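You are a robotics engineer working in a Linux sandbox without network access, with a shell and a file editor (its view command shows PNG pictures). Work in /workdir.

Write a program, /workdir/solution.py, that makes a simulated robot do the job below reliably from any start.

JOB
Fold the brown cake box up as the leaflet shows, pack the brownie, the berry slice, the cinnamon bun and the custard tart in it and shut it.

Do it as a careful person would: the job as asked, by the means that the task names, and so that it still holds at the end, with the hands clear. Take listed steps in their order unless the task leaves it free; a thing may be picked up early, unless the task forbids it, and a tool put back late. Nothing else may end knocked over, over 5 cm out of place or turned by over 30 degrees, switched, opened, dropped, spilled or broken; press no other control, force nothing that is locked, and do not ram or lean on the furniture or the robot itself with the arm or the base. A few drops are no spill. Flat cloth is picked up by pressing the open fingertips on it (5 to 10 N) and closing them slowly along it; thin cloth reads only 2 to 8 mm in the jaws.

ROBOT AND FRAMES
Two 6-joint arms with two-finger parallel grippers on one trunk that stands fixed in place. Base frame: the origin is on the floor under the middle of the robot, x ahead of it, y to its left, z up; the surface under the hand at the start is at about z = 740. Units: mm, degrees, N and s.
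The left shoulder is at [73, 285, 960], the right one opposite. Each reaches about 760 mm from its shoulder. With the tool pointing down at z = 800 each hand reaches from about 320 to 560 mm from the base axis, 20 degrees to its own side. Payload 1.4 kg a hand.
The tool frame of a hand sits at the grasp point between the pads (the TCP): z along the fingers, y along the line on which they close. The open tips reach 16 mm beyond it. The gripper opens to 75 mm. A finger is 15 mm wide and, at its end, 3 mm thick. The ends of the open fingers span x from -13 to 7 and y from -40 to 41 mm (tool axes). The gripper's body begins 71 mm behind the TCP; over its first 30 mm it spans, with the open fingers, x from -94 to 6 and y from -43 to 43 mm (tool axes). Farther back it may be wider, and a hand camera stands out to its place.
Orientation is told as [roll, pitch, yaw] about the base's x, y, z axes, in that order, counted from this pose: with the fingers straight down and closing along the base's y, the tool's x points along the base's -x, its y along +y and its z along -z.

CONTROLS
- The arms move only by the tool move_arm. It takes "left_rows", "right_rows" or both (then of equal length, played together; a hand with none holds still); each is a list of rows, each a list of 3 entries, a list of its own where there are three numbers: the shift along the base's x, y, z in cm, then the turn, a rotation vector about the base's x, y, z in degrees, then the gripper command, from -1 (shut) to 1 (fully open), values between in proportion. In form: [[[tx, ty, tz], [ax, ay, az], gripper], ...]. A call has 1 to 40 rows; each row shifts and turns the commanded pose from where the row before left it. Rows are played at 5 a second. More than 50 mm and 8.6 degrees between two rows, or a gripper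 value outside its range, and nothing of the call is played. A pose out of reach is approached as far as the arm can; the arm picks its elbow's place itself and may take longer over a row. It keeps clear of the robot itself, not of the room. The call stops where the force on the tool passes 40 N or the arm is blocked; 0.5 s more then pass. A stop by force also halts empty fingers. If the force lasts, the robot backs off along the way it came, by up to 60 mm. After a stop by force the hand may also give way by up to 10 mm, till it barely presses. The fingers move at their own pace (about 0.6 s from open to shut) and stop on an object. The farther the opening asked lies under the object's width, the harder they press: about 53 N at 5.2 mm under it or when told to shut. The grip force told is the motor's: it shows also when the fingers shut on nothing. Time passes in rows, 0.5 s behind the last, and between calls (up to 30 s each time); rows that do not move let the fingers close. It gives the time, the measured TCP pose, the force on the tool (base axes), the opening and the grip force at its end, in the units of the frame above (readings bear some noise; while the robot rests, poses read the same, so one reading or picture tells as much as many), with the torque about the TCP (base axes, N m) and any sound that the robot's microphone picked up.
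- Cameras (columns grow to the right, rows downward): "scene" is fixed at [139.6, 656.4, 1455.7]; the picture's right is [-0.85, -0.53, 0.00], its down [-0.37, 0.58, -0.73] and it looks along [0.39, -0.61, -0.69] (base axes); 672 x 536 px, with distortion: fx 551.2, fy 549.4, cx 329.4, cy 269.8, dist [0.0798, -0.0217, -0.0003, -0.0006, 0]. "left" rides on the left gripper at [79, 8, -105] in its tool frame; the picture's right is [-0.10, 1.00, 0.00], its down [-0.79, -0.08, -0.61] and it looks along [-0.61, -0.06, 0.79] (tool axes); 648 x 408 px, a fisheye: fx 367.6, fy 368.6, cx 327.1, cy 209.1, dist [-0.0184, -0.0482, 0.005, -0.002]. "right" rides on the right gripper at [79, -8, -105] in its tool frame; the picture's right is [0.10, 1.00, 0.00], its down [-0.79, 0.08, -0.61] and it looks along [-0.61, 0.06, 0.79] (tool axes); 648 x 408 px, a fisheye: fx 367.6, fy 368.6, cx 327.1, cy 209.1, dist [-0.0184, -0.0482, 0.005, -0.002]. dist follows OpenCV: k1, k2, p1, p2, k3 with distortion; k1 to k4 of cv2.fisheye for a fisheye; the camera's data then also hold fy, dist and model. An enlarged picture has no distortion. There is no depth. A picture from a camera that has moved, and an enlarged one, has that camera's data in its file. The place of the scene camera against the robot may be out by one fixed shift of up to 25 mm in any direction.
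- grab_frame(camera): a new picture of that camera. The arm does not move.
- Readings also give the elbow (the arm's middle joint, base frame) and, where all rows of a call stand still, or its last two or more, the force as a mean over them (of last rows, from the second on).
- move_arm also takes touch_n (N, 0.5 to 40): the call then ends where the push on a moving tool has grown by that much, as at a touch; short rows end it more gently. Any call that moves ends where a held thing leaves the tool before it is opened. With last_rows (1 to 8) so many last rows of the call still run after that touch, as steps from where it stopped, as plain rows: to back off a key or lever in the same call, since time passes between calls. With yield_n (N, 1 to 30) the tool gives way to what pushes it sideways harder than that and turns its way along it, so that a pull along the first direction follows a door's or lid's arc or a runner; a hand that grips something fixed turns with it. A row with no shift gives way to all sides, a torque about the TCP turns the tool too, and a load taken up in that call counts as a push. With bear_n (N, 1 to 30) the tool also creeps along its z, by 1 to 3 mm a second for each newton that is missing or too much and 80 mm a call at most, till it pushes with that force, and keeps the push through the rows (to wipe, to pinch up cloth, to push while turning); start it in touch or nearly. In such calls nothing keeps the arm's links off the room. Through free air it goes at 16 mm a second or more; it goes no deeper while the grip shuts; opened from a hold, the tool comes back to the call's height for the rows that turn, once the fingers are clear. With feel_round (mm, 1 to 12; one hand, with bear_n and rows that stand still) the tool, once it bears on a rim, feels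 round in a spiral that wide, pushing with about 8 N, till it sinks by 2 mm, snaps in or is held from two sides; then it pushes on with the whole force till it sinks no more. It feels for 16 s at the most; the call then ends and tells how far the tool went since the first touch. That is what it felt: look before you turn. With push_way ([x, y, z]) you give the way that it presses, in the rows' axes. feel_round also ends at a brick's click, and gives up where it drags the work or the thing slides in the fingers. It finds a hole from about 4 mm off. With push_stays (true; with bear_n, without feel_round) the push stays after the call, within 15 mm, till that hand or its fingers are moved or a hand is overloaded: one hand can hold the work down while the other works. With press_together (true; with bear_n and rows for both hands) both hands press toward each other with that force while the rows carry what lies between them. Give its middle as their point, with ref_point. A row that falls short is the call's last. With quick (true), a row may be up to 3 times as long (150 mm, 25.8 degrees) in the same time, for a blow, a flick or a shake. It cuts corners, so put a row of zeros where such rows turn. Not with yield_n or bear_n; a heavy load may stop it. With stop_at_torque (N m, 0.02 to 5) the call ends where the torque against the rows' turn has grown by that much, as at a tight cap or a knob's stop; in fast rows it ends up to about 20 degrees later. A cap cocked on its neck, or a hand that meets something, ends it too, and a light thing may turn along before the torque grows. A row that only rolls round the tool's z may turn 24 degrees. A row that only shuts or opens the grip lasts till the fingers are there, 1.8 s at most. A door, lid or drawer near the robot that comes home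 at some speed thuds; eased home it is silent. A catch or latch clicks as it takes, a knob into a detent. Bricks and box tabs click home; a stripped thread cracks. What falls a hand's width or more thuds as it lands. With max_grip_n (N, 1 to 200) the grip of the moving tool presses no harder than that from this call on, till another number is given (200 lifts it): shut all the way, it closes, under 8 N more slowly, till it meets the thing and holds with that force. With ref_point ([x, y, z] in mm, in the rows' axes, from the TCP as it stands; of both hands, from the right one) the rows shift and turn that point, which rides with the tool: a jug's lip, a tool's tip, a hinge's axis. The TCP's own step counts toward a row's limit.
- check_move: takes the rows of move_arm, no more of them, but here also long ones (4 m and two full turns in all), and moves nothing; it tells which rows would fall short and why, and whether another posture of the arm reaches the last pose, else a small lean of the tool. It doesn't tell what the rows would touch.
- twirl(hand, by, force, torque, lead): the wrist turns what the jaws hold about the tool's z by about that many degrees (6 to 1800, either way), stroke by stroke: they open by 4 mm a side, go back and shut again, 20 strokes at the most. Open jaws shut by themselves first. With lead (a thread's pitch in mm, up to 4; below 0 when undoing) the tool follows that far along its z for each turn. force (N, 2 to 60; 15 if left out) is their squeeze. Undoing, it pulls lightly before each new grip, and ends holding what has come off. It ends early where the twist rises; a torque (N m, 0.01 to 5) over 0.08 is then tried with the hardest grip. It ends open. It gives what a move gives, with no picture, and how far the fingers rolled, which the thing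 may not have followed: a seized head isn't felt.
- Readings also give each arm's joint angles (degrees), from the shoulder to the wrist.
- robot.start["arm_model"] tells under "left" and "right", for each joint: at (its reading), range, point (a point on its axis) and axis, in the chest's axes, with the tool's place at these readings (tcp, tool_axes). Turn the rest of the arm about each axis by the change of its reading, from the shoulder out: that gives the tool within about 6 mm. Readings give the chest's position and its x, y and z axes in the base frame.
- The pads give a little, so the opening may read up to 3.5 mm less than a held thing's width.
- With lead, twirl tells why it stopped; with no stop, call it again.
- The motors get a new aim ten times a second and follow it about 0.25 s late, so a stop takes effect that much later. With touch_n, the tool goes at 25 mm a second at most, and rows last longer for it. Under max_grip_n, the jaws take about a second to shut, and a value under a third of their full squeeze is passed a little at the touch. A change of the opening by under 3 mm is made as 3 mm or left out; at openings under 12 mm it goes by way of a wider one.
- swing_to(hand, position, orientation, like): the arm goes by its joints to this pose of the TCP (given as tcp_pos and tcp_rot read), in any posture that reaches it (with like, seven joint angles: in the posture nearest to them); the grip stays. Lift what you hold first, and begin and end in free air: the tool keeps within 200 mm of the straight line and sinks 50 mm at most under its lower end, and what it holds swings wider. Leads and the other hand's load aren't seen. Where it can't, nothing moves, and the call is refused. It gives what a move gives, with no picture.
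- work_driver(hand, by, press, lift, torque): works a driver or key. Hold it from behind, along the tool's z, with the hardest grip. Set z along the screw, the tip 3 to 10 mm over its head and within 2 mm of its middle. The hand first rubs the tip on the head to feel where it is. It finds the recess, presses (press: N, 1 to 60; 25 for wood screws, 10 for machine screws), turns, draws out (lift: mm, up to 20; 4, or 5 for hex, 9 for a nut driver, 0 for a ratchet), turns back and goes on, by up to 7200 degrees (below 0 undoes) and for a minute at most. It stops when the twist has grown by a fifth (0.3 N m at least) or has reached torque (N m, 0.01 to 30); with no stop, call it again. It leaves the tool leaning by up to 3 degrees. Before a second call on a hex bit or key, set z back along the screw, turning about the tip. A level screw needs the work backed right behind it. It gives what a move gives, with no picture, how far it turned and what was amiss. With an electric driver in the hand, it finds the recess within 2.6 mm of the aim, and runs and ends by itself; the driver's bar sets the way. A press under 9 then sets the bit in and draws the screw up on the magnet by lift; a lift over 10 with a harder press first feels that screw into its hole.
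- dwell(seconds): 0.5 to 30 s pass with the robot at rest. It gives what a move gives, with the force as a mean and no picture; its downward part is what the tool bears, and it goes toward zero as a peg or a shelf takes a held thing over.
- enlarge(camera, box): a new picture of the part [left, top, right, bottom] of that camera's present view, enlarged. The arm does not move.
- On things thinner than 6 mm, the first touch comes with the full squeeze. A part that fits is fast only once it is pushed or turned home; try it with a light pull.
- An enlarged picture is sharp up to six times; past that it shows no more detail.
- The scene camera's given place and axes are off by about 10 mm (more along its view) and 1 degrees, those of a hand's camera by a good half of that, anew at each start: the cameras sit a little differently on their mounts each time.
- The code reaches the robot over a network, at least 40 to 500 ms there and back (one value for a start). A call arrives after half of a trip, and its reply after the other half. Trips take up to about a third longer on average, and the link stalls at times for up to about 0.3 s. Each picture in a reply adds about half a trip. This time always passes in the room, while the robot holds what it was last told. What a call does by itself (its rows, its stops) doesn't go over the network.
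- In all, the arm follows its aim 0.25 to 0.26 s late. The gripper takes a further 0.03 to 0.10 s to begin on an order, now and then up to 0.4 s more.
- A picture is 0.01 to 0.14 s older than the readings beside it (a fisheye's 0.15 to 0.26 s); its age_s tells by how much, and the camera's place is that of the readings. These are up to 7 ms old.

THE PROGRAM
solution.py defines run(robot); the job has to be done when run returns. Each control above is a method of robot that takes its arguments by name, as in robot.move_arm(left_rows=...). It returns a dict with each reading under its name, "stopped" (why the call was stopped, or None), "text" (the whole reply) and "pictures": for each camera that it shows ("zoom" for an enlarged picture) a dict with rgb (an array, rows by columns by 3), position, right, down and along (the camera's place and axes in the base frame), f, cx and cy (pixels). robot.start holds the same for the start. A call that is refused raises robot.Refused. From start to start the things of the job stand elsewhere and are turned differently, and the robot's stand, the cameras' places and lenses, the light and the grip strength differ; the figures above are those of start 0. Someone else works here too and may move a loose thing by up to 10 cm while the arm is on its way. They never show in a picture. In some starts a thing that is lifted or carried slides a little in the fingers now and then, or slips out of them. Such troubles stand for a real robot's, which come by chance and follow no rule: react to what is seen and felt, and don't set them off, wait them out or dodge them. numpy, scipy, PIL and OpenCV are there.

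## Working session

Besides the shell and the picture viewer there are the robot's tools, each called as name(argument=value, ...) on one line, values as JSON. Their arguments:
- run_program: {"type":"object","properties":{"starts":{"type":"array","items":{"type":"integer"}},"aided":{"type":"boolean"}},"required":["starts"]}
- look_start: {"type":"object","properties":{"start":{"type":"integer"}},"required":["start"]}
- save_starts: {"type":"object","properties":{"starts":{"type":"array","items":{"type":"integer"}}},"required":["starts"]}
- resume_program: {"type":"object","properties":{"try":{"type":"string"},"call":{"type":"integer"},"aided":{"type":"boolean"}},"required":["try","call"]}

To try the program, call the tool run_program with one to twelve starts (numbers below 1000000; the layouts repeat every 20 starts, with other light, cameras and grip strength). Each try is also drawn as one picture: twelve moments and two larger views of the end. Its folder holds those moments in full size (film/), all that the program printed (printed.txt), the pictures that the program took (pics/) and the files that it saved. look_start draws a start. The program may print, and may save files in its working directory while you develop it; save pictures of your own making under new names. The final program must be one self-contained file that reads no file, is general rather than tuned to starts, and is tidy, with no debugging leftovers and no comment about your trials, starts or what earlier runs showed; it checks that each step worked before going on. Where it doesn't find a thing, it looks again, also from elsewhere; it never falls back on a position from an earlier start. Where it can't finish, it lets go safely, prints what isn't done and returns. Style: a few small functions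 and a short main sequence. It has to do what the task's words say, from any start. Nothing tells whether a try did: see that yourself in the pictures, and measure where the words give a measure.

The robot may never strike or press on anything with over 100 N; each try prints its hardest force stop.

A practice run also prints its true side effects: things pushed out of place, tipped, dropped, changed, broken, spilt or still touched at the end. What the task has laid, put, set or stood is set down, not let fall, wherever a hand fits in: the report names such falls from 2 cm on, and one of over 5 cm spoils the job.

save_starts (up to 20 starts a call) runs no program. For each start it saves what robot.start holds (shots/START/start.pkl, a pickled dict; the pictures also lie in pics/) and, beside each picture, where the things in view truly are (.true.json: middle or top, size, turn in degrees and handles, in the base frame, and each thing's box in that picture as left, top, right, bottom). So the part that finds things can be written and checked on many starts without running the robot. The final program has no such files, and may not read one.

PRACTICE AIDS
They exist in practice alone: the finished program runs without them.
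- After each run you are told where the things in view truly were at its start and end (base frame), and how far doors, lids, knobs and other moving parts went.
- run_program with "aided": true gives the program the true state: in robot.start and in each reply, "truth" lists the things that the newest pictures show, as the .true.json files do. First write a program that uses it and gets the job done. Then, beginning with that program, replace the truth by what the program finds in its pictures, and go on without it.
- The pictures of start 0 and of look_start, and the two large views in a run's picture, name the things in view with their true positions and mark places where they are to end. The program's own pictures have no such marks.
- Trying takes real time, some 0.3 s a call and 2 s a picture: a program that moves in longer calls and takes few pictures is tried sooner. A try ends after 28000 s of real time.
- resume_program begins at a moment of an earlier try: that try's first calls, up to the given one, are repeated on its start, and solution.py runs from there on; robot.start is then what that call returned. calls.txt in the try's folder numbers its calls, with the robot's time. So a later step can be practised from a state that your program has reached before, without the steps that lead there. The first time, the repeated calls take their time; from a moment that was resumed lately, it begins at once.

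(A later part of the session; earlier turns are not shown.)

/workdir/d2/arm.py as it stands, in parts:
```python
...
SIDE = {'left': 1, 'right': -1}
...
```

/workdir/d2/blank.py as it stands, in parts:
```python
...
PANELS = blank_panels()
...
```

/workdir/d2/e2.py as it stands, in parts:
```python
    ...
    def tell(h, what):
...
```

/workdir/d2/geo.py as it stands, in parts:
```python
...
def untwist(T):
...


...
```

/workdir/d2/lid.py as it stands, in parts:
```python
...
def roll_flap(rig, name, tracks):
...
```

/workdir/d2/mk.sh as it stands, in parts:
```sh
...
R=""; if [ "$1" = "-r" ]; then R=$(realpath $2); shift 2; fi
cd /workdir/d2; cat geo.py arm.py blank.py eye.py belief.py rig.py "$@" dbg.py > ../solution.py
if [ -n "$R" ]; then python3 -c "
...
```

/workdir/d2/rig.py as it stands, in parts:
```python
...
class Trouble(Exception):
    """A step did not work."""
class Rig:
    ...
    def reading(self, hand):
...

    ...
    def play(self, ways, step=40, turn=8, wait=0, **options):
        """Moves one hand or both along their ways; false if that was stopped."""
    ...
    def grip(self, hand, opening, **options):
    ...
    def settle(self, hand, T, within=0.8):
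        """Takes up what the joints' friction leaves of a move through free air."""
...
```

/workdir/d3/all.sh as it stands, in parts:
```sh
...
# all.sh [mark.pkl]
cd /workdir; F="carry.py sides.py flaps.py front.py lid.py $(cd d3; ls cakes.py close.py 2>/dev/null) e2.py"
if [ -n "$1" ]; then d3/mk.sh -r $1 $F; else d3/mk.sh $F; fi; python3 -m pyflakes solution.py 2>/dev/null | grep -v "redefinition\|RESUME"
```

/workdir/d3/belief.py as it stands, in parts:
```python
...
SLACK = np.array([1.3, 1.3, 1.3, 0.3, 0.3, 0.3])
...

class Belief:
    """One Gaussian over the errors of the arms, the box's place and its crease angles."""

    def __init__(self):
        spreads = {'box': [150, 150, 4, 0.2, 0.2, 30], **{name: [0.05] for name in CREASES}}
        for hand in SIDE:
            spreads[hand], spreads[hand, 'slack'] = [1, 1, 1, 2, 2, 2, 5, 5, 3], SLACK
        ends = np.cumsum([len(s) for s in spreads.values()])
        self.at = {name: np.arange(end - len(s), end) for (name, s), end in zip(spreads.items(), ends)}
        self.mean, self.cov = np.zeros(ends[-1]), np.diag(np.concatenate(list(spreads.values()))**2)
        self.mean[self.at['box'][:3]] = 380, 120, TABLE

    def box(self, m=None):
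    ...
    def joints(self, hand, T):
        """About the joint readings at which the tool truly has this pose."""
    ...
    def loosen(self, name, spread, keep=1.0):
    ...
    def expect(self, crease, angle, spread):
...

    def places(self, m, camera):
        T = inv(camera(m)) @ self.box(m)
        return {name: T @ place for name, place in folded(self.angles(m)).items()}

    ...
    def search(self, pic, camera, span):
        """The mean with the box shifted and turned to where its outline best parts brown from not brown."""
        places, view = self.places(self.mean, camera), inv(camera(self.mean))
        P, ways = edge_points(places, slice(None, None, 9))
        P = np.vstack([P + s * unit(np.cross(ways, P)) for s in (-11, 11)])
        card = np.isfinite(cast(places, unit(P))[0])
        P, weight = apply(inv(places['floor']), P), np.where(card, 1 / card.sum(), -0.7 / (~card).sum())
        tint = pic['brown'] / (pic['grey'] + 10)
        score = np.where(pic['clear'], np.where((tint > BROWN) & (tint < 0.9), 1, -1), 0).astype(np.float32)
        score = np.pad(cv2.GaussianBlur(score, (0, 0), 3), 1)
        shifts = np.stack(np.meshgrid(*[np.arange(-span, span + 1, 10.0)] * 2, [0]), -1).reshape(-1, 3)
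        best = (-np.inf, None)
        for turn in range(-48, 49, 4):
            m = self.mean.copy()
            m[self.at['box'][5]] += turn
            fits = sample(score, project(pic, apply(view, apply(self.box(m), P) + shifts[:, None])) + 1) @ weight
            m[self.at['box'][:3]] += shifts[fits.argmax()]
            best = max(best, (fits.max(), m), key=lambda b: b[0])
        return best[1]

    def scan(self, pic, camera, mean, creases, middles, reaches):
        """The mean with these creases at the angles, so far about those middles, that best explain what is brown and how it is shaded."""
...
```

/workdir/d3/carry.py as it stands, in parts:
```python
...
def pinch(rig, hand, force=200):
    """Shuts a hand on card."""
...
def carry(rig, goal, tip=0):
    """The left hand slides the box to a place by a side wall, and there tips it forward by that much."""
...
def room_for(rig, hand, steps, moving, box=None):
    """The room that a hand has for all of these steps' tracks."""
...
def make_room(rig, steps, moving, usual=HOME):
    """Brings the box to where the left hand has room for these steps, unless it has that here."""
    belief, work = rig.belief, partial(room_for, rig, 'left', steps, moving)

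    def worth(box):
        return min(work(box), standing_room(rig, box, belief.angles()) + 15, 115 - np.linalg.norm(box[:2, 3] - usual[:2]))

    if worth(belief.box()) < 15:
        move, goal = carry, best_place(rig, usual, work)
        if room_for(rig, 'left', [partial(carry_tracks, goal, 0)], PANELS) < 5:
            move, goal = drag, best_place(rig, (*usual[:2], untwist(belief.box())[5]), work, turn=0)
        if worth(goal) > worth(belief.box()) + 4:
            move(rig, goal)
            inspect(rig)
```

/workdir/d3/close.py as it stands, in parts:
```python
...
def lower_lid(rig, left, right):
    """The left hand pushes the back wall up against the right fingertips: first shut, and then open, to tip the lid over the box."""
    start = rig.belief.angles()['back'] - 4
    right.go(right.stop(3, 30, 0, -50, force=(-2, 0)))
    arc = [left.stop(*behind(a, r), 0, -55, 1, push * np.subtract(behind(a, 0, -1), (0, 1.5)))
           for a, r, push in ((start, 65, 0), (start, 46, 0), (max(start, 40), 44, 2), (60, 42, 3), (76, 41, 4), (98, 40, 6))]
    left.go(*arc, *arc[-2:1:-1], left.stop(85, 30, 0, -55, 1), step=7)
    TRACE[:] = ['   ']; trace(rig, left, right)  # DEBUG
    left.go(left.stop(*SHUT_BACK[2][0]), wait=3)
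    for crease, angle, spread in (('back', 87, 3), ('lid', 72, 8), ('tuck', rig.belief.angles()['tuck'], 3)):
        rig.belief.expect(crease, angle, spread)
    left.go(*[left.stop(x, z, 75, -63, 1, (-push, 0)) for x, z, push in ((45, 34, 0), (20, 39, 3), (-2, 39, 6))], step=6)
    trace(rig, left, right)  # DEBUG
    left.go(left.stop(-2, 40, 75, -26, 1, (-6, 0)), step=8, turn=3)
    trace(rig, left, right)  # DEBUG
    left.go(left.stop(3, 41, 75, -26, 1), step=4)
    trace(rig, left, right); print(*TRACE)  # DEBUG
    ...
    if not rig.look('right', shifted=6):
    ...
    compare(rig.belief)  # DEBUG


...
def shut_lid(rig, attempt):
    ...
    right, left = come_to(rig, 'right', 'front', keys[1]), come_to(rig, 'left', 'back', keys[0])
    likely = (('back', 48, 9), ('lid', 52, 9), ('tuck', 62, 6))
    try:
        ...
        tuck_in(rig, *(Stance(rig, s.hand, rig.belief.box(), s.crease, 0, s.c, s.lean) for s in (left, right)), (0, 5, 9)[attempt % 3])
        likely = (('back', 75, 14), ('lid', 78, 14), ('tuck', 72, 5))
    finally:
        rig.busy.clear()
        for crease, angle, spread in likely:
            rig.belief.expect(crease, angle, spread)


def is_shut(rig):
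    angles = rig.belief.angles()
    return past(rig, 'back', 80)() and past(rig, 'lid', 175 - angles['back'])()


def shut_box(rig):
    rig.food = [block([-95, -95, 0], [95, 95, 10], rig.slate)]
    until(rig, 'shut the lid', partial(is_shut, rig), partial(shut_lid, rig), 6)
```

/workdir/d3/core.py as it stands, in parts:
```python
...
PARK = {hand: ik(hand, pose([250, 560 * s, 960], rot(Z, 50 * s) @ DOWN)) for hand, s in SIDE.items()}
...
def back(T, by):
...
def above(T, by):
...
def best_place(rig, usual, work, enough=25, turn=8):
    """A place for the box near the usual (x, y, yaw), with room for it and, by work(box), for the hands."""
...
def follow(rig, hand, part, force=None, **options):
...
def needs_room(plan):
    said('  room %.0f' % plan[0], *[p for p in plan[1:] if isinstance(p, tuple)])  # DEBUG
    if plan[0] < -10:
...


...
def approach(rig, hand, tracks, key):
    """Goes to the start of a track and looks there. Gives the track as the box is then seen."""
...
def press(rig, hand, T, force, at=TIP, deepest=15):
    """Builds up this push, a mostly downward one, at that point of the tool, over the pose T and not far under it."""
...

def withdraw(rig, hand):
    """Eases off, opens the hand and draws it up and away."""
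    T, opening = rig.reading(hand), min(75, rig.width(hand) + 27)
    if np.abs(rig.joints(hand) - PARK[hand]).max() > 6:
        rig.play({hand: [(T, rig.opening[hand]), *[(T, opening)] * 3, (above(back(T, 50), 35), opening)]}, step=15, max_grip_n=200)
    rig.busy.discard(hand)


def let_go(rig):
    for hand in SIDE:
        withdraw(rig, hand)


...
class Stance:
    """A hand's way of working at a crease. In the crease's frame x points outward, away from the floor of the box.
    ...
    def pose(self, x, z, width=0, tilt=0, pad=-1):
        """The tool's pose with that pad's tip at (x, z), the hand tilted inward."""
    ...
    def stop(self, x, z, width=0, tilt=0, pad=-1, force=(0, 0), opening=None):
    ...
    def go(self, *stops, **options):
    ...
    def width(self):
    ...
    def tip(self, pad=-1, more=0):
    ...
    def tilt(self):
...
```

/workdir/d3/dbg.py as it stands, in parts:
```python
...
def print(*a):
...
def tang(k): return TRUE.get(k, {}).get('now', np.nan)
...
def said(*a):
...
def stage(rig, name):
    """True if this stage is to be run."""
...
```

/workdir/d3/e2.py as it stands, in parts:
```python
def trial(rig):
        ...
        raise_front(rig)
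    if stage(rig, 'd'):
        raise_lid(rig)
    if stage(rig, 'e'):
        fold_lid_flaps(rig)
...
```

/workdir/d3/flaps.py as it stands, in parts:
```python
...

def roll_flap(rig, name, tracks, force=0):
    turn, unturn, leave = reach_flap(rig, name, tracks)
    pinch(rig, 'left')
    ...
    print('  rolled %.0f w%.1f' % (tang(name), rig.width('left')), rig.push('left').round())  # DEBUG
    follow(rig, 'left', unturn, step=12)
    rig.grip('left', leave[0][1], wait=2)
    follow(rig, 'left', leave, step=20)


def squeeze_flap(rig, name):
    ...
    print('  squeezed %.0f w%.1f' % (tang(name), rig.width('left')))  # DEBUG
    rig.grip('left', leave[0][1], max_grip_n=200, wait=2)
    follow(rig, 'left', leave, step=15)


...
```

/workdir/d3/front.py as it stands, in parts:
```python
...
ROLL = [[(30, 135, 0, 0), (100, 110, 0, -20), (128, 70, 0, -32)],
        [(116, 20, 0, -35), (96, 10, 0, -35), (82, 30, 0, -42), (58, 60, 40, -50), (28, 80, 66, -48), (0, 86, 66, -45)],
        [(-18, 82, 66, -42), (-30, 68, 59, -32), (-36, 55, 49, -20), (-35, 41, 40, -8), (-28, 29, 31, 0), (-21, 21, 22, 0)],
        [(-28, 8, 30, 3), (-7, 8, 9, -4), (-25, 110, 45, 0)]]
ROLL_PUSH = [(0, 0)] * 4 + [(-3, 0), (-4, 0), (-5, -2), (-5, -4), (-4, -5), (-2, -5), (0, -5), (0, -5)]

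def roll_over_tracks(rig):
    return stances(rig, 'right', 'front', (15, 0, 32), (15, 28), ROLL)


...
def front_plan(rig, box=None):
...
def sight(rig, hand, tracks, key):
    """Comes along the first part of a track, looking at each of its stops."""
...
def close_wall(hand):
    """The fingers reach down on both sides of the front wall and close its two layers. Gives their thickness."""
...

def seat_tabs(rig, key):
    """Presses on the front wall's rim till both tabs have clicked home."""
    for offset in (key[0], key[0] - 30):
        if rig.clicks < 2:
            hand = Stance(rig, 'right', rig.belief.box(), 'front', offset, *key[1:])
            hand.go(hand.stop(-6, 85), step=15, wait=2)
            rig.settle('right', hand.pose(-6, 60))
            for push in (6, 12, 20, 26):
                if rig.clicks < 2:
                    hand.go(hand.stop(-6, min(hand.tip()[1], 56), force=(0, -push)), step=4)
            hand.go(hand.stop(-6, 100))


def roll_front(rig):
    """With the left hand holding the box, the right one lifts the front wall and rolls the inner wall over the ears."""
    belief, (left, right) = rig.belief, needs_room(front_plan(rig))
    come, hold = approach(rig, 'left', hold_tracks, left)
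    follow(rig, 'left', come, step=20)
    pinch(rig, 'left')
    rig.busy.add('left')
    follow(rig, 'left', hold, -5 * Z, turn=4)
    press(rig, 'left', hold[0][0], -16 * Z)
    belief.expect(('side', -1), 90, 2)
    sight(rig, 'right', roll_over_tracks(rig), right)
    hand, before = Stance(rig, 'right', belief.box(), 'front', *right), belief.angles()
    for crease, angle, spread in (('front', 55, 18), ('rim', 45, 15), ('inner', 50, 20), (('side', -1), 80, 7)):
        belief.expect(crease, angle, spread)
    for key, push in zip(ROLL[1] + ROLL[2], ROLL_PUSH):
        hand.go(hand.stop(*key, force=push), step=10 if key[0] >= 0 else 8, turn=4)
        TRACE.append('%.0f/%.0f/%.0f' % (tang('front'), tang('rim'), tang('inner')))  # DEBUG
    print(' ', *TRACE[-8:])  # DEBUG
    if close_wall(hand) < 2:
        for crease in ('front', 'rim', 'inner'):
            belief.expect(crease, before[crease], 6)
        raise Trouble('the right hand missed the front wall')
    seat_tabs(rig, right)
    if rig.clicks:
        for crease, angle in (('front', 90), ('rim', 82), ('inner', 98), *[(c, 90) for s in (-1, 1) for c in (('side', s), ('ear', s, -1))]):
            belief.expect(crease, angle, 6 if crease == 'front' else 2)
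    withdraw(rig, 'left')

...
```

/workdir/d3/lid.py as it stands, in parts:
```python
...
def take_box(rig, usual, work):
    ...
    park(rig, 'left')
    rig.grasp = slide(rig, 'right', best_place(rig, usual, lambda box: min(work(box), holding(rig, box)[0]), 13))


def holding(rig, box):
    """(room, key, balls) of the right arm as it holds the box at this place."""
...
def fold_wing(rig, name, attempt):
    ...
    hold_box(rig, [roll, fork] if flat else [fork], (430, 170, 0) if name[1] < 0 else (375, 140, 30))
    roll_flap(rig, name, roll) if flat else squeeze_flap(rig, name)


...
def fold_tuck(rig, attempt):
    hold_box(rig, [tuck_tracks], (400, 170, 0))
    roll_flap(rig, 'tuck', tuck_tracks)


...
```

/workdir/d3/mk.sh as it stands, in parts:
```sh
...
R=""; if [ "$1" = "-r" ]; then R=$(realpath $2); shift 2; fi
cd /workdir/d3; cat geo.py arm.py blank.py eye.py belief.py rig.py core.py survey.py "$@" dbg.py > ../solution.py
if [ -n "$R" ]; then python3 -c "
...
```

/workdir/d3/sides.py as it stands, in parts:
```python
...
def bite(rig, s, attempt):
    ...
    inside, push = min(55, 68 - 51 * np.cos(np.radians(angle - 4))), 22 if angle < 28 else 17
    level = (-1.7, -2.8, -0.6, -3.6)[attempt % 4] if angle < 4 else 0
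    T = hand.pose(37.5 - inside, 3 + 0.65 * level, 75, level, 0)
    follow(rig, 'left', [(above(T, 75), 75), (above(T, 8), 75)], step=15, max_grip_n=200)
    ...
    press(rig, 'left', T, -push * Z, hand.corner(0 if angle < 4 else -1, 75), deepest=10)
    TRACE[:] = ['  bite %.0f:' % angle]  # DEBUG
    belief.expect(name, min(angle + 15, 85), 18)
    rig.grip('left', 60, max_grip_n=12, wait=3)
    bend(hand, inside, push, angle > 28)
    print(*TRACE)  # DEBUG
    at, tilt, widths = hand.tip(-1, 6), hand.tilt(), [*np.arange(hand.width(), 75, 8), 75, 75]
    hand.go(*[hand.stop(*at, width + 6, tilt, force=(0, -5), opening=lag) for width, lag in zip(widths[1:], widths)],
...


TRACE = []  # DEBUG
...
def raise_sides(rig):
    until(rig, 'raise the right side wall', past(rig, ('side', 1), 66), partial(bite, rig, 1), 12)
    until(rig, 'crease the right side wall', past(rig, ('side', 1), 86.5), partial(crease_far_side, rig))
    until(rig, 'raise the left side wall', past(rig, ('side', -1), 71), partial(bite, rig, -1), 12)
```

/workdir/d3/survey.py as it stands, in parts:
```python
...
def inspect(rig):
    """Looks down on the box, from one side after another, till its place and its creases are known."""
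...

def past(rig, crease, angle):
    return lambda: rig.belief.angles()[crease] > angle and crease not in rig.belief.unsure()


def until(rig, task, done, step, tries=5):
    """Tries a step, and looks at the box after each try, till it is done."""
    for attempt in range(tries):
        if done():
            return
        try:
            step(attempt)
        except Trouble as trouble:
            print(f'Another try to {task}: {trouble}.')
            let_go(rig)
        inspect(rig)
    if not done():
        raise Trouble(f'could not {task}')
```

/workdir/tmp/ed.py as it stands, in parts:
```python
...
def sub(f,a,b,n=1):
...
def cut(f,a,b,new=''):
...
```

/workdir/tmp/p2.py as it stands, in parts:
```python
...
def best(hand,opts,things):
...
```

View /tmp/m.jpg

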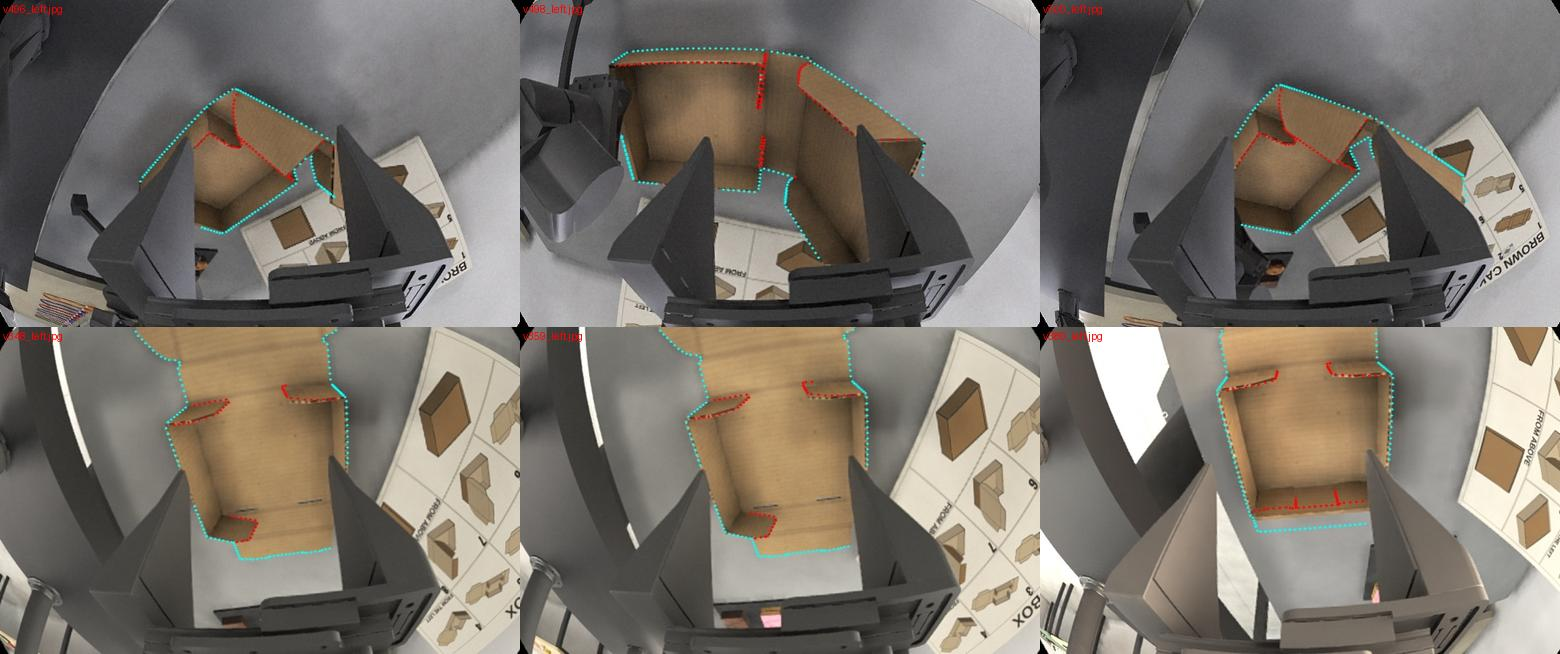

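```bash
cd /workdir; cat > tmp/e.py <<'E'
exec(open('tmp/ed.py').read())
cut('survey.py','def past(',None,'''def past(rig, crease, angle):
    """The test that a crease is known to be folded this far, but for some slack."""
    return lambda slack=0: rig.belief.angles()[crease] > angle - slack and rig.belief.spread(crease)[0] < 5 + slack


def until(rig, task, done, step, tries=5):
    """Tries a step, and looks at the box after each try, till it is done. After the last few tries a little less will do."""
    for attempt in range(tries + 1):
        if done(2 * max(0, attempt + 4 - tries)):
            return
        if attempt == tries:
            raise Trouble(f'could not {task}')
        try:
            step(attempt)
        except Trouble as trouble:
            print(f'Another try to {task}: {trouble}.')
            let_go(rig)
        with suppress(Trouble):
            inspect(rig)
''')
sub('belief.py',"[1, 1, 1, 2, 2, 2, 5, 5, 3], SLACK","ARM_ERRORS, SLACK")
s=open('d3/belief.py').read(); print(s[:s.index('class Belief')][:700])
sub('belief.py',"SLACK = ","ARM_ERRORS = np.array([1, 1, 1, 2, 2, 2, 5, 5, 3])  # of the six joints and of the shoulder's place\nSLACK = ")
sub('core.py','''    for hand in SIDE:
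        withdraw(rig, hand)
''','''    for hand in SIDE:
        withdraw(rig, hand)
        rig.belief.loosen(hand, ARM_ERRORS / 4)
''')
cut('core.py','def withdraw','def let_go','''def withdraw(rig, hand):
    """Eases off, opens the hand and draws it back and up, or else up and away from the trunk."""
    T, opening = rig.reading(hand), min(75, rig.width(hand) + 27)
    if np.abs(rig.joints(hand) - PARK[hand]).max() > 6:
        way = [(T, rig.opening[hand]), *[(T, opening)] * 3, (above(back(T, 50), 35), opening)]
        if not rig.play({hand: way}, step=15, max_grip_n=200):
            rig.play({hand: [(pose([15, 0, 80]) @ T, opening)]}, step=15)
    rig.busy.discard(hand)


''')
sub('core.py','''  # DEBUG
    return best[1]
''','''  # DEBUG
    return needs_room(best)[0]
''')
sub('core.py',"    said('  room","    if len(plan) != 2: said('  room")
sub('carry.py','''        if room_for(rig, 'left', [partial(carry_tracks, goal, 0)], PANELS) < 5:
            move, goal = drag, best_place(rig, (*usual[:2], untwist(belief.box())[5]), work, turn=0)
''','''        if room_for(rig, 'left', [partial(carry_tracks, goal, 0)], PANELS) < 5:
            move, goal = drag, best_place(rig, (*usual[:2], untwist(belief.box())[5]), work, turn=0)
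''')
sub('lid.py',"min(work(box), holding(rig, box)[0]), 13)","min(work(box), 2 * holding(rig, box)[0] - 10), 13)")
sub('lid.py',"roll_flap(rig, name, roll) if","roll_flap(rig, name, roll, rest=67) if")
sub('lid.py',"roll_flap(rig, 'tuck', tuck_tracks)","roll_flap(rig, 'tuck', tuck_tracks, rest=60)")
sub('flaps.py','''def roll_flap(rig, name, tracks, force=0):
''','''def roll_flap(rig, name, tracks, force=0, rest=None):
    """Rolls a flap over, bearing down with that force. If it stays in the fingers, it should spring back to about that rest."""
''')
sub('flaps.py','''    follow(rig, 'left', unturn, step=12)
''','''    if rest and rig.width('left') > 1.2:
        rig.belief.expect(name, rest, 7)
    follow(rig, 'left', unturn, step=12)
''')
sub('flaps.py','''    rig.grip('left', leave[0][1], max_grip_n=200, wait=2)
''','''    if 3.8 < rig.width('left') < 10:
        rig.belief.expect(name, 97, 7)
    rig.grip('left', leave[0][1], max_grip_n=200, wait=2)
''')
sub('sides.py','partial(bite, rig, 1), 12','partial(bite, rig, 1), 18'); sub('sides.py','partial(bite, rig, -1), 12','partial(bite, rig, -1), 18')
sub('sides.py','''    level = (-1.7, -2.8, -0.6, -3.6)[attempt % 4] if angle < 4 else 0
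''','''    level = (-2.3, -3.3, -1.3)[attempt % 3] if angle < 4 else 0
''')
sub('sides.py','''    TRACE[:] = ['  bite %.0f:' % angle]  # DEBUG
''','''    TRACE[:] = ['  bite %.0f:' % angle]  # DEBUG
    for _ in range(2 * (angle < 4)):  # lets the hand settle on both fingertips
        TRACE.append('(%.1f)' % hand.tilt())  # DEBUG
        hand.go(hand.stop(*hand.tip(0), 75, hand.tilt(), 0, (0, -push)))
        TRACE.append('(%.1f %.0fN)' % (hand.tilt(), hand.push()[1]))  # DEBUG
''')
sub('close.py','''def is_shut(rig):
    angles = rig.belief.angles()
    return past(rig, 'back', 80)() and past(rig, 'lid', 175 - angles['back'])()
''','''def is_shut(rig):
    return past(rig, 'back', 80)() and past(rig, 'lid', 175 - rig.belief.angles()['back'])()
''')
sub('close.py',"partial(is_shut, rig)","lambda _: is_shut(rig)")
cut('front.py','def seat_tabs',None,'''def seat_tabs(rig, key):
    """Feels for the front wall's rim and presses on it, here and there, till both tabs have clicked home."""
    for offset, x in ((key[0], -6), (key[0] - 30, -8.5), (key[0], -3.5)):
        if rig.clicks < 2:
            hand = Stance(rig, 'right', rig.belief.box(), 'front', offset, *key[1:])
            hand.go(hand.stop(x, 90), hand.stop(x, 66), step=15, wait=2)
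            rig.settle('right', hand.pose(x, 66))
            while hand.push()[1] > -4.5 and hand.tip()[1] > 38:
                hand.go((above(rig.command['right'], -2.5), 0))
            tell(rig, 'right', 'rim')  # DEBUG
            for push in (12, 20, 26):
                if rig.clicks < 2 and hand.tip()[1] > 38:
                    hand.go(hand.stop(*hand.tip(), force=(0, -push)), step=4)
            hand.go(hand.stop(x, 100))


def roll_over(rig, hand):
    """Lifts the front wall, rolls the inner wall over the ears and closes the two."""
    belief, before = rig.belief, rig.belief.angles()
    for crease, angle, spread in (('front', 55, 18), ('rim', 45, 15), ('inner', 50, 20)):
        belief.expect(crease, angle, spread)
    for key, push in zip(ROLL[1] + ROLL[2], ROLL_PUSH):
        hand.go(hand.stop(*key, force=push), step=10 if key[0] >= 0 else 8, turn=4)
        TRACE.append('%.0f/%.0f/%.0f' % (tang('front'), tang('rim'), tang('inner')))  # DEBUG
    print(' ', *TRACE[-8:])  # DEBUG
    if SPOIL and SPOIL.pop(): raise Trouble('spoilt on purpose')  # DEBUG
    if close_wall(hand) < 2:
        for crease in ('front', 'rim', 'inner'):
            belief.expect(crease, (before[crease] + 55) / 2, abs(before[crease] - 55) / 4 + 6)
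        raise Trouble('the right hand missed the front wall')


def lock_front(rig):
    """With the left hand holding the box, the right one rolls the front wall over, unless its tabs hold it already, and seats them."""
    belief, (left, right) = rig.belief, needs_room(front_plan(rig))
    come, hold = approach(rig, 'left', hold_tracks, left)
    follow(rig, 'left', come, step=20)
    pinch(rig, 'left')
    rig.busy.add('left')
    follow(rig, 'left', hold, -5 * Z, turn=4)
    press(rig, 'left', hold[0][0], -16 * Z)
    belief.expect(('side', -1), 90, 2)
    if belief.angles()['front'] > 80:
        expect(belief, ROLLED)
    try:
        sight(rig, 'right', roll_over_tracks(rig), right)
        if belief.angles()['front'] < 80:
            roll_over(rig, Stance(rig, 'right', belief.box(), 'front', *right))
        expect(belief, ROLLED)
        seat_tabs(rig, right)
    finally:
        expect(belief, LOCKED if rig.clicks else {('side', -1): (82, 7)})
    withdraw(rig, 'left')


def fold_front(rig, attempt):
    """First tips the box over its front crease, so that the front wall stands off the table."""
    flat = rig.belief.angles()['front'] < 11
    rig.clicks *= rig.belief.angles()['front'] > 80
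    if flat or front_plan(rig)[0] < 0 and attempt % 2:
        carry(rig, best_place(rig, (370, 170, 5), lambda box: front_plan(rig, box)[0]), min(44 + 4 * attempt, 52) * flat)
    else:
        lock_front(rig)


def raise_front(rig):
    until(rig, 'fold the front wall', lambda slack: rig.clicks > 1 - slack / 6 and past(rig, 'front', 83)(), partial(fold_front, rig), 8)
SPOIL = []  # DEBUG
''')
s=open('d3/front.py').read()
s=s.replace('''    for crease, angle, spread in (('front', 55, 18), ('rim', 45, 15), ('inner', 50, 20)):
        belief.expect(crease, angle, spread)
''','''    belief.expect_all({'front': (55, 18), 'rim': (45, 15), 'inner': (50, 20)})
''').replace('expect(belief, ','belief.expect_all(').replace("rig.clicks > 1 - slack / 6","rig.clicks > (slack < 6)")
s=s.replace('''

def roll_over_tracks''','''ROLLED = {'front': (70, 12), 'rim': (66, 10), 'inner': (84, 14)}  # held by its tabs, or sprung open
LOCKED = {'front': (90, 6), 'rim': (82, 2), 'inner': (98, 2), **{crease: (90, 2) for s in (-1, 1) for crease in (('side', s), ('ear', s, -1))}}


def roll_over_tracks''',1)
open('d3/front.py','w').write(s)
sub('belief.py','''    def places(self''','''    def expect_all(self, guesses):
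        for crease, guess in guesses.items():
            self.expect(crease, *guess)

    def places(self''')
sub('close.py','''    for crease, angle, spread in (('back', 87, 3), ('lid', 72, 8), ('tuck', rig.belief.angles()['tuck'], 3)):
        rig.belief.expect(crease, angle, spread)
''','''    rig.belief.expect_all({'back': (87, 3), 'lid': (72, 8), 'tuck': (rig.belief.angles()['tuck'], 3)})
''')
sub('close.py',"(('back', 48, 9), ('lid', 52, 9), ('tuck', 62, 6))","{'back': (48, 9), 'lid': (52, 9), 'tuck': (62, 6)}")
sub('close.py',"(('back', 75, 14), ('lid', 78, 14), ('tuck', 72, 5))","{'back': (75, 14), 'lid': (78, 14), 'tuck': (72, 5)}")
sub('close.py','''        for crease, angle, spread in likely:
            rig.belief.expect(crease, angle, spread)
''','''        rig.belief.expect_all(likely)
''')
E
python3 tmp/e.py; sed -n 1,16p d3/front.py | cut -c1-100; grep -n "panel_shape" d3/*.py | cut -c1-120; sed -i 's/^SPOIL = \[\]/SPOIL = [1]/' d3/front.py; cp d3/e2.py d3/e2_full.py; python3 - <<'E'
s=open('/workdir/d3/e2.py').read()
open('/workdir/d3/e2.py','w').write(s.replace("    if stage(rig, 'd'):\n","    if stage(rig, 'd'):\n        if LAST == 'c': return\n")+"LAST = 'c'\n")
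E
d3/all.sh; python3 d3/lint.py | grep undefined
```

```text
# ---------------------------------------------------------------- what is known

CREASES = [name for name in PANELS if name != 'floor' and name[0] != 'tab']
SLACK = np.array([1.3, 1.3, 1.3, 0.3, 0.3, 0.3])
TABLE = 740.0





# ---------------------------------------------------------------- the front wall

ROLL = [[(30, 135, 0, 0), (100, 110, 0, -20), (128, 70, 0, -32)],
        [(116, 20, 0, -35), (96, 10, 0, -35), (82, 30, 0, -42), (58, 60, 40, -50), (28, 80, 66, -48)
        [(-18, 82, 66, -42), (-30, 68, 59, -32), (-36, 55, 49, -20), (-35, 41, 40, -8), (-28, 29, 31
        [(-28, 8, 30, 3), (-7, 8, 9, -4), (-25, 110, 45, 0)]]
ROLL_PUSH = [(0, 0)] * 4 + [(-3, 0), (-4, 0), (-5, -2), (-5, -4), (-4, -5), (-2, -5), (0, -5), (0, -
ROLLED = {'front': (70, 12), 'rim': (66, 10), 'inner': (84, 14)}  # held by its tabs, or sprung open
LOCKED = {'front': (90, 6), 'rim': (82, 2), 'inner': (98, 2), **{crease: (90, 2) for s in (-1, 1) fo


def roll_over_tracks(rig):
    return stances(rig, 'right', 'front', (15, 0, 32), (15, 28), ROLL)

d3/blank.py:47:def panel_shape(outline):
d3/blank.py:56:SHAPES = {name: panel_shape(panel[3]) for name, panel in PANELS.items()}
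undefined RESUME ['run']
```

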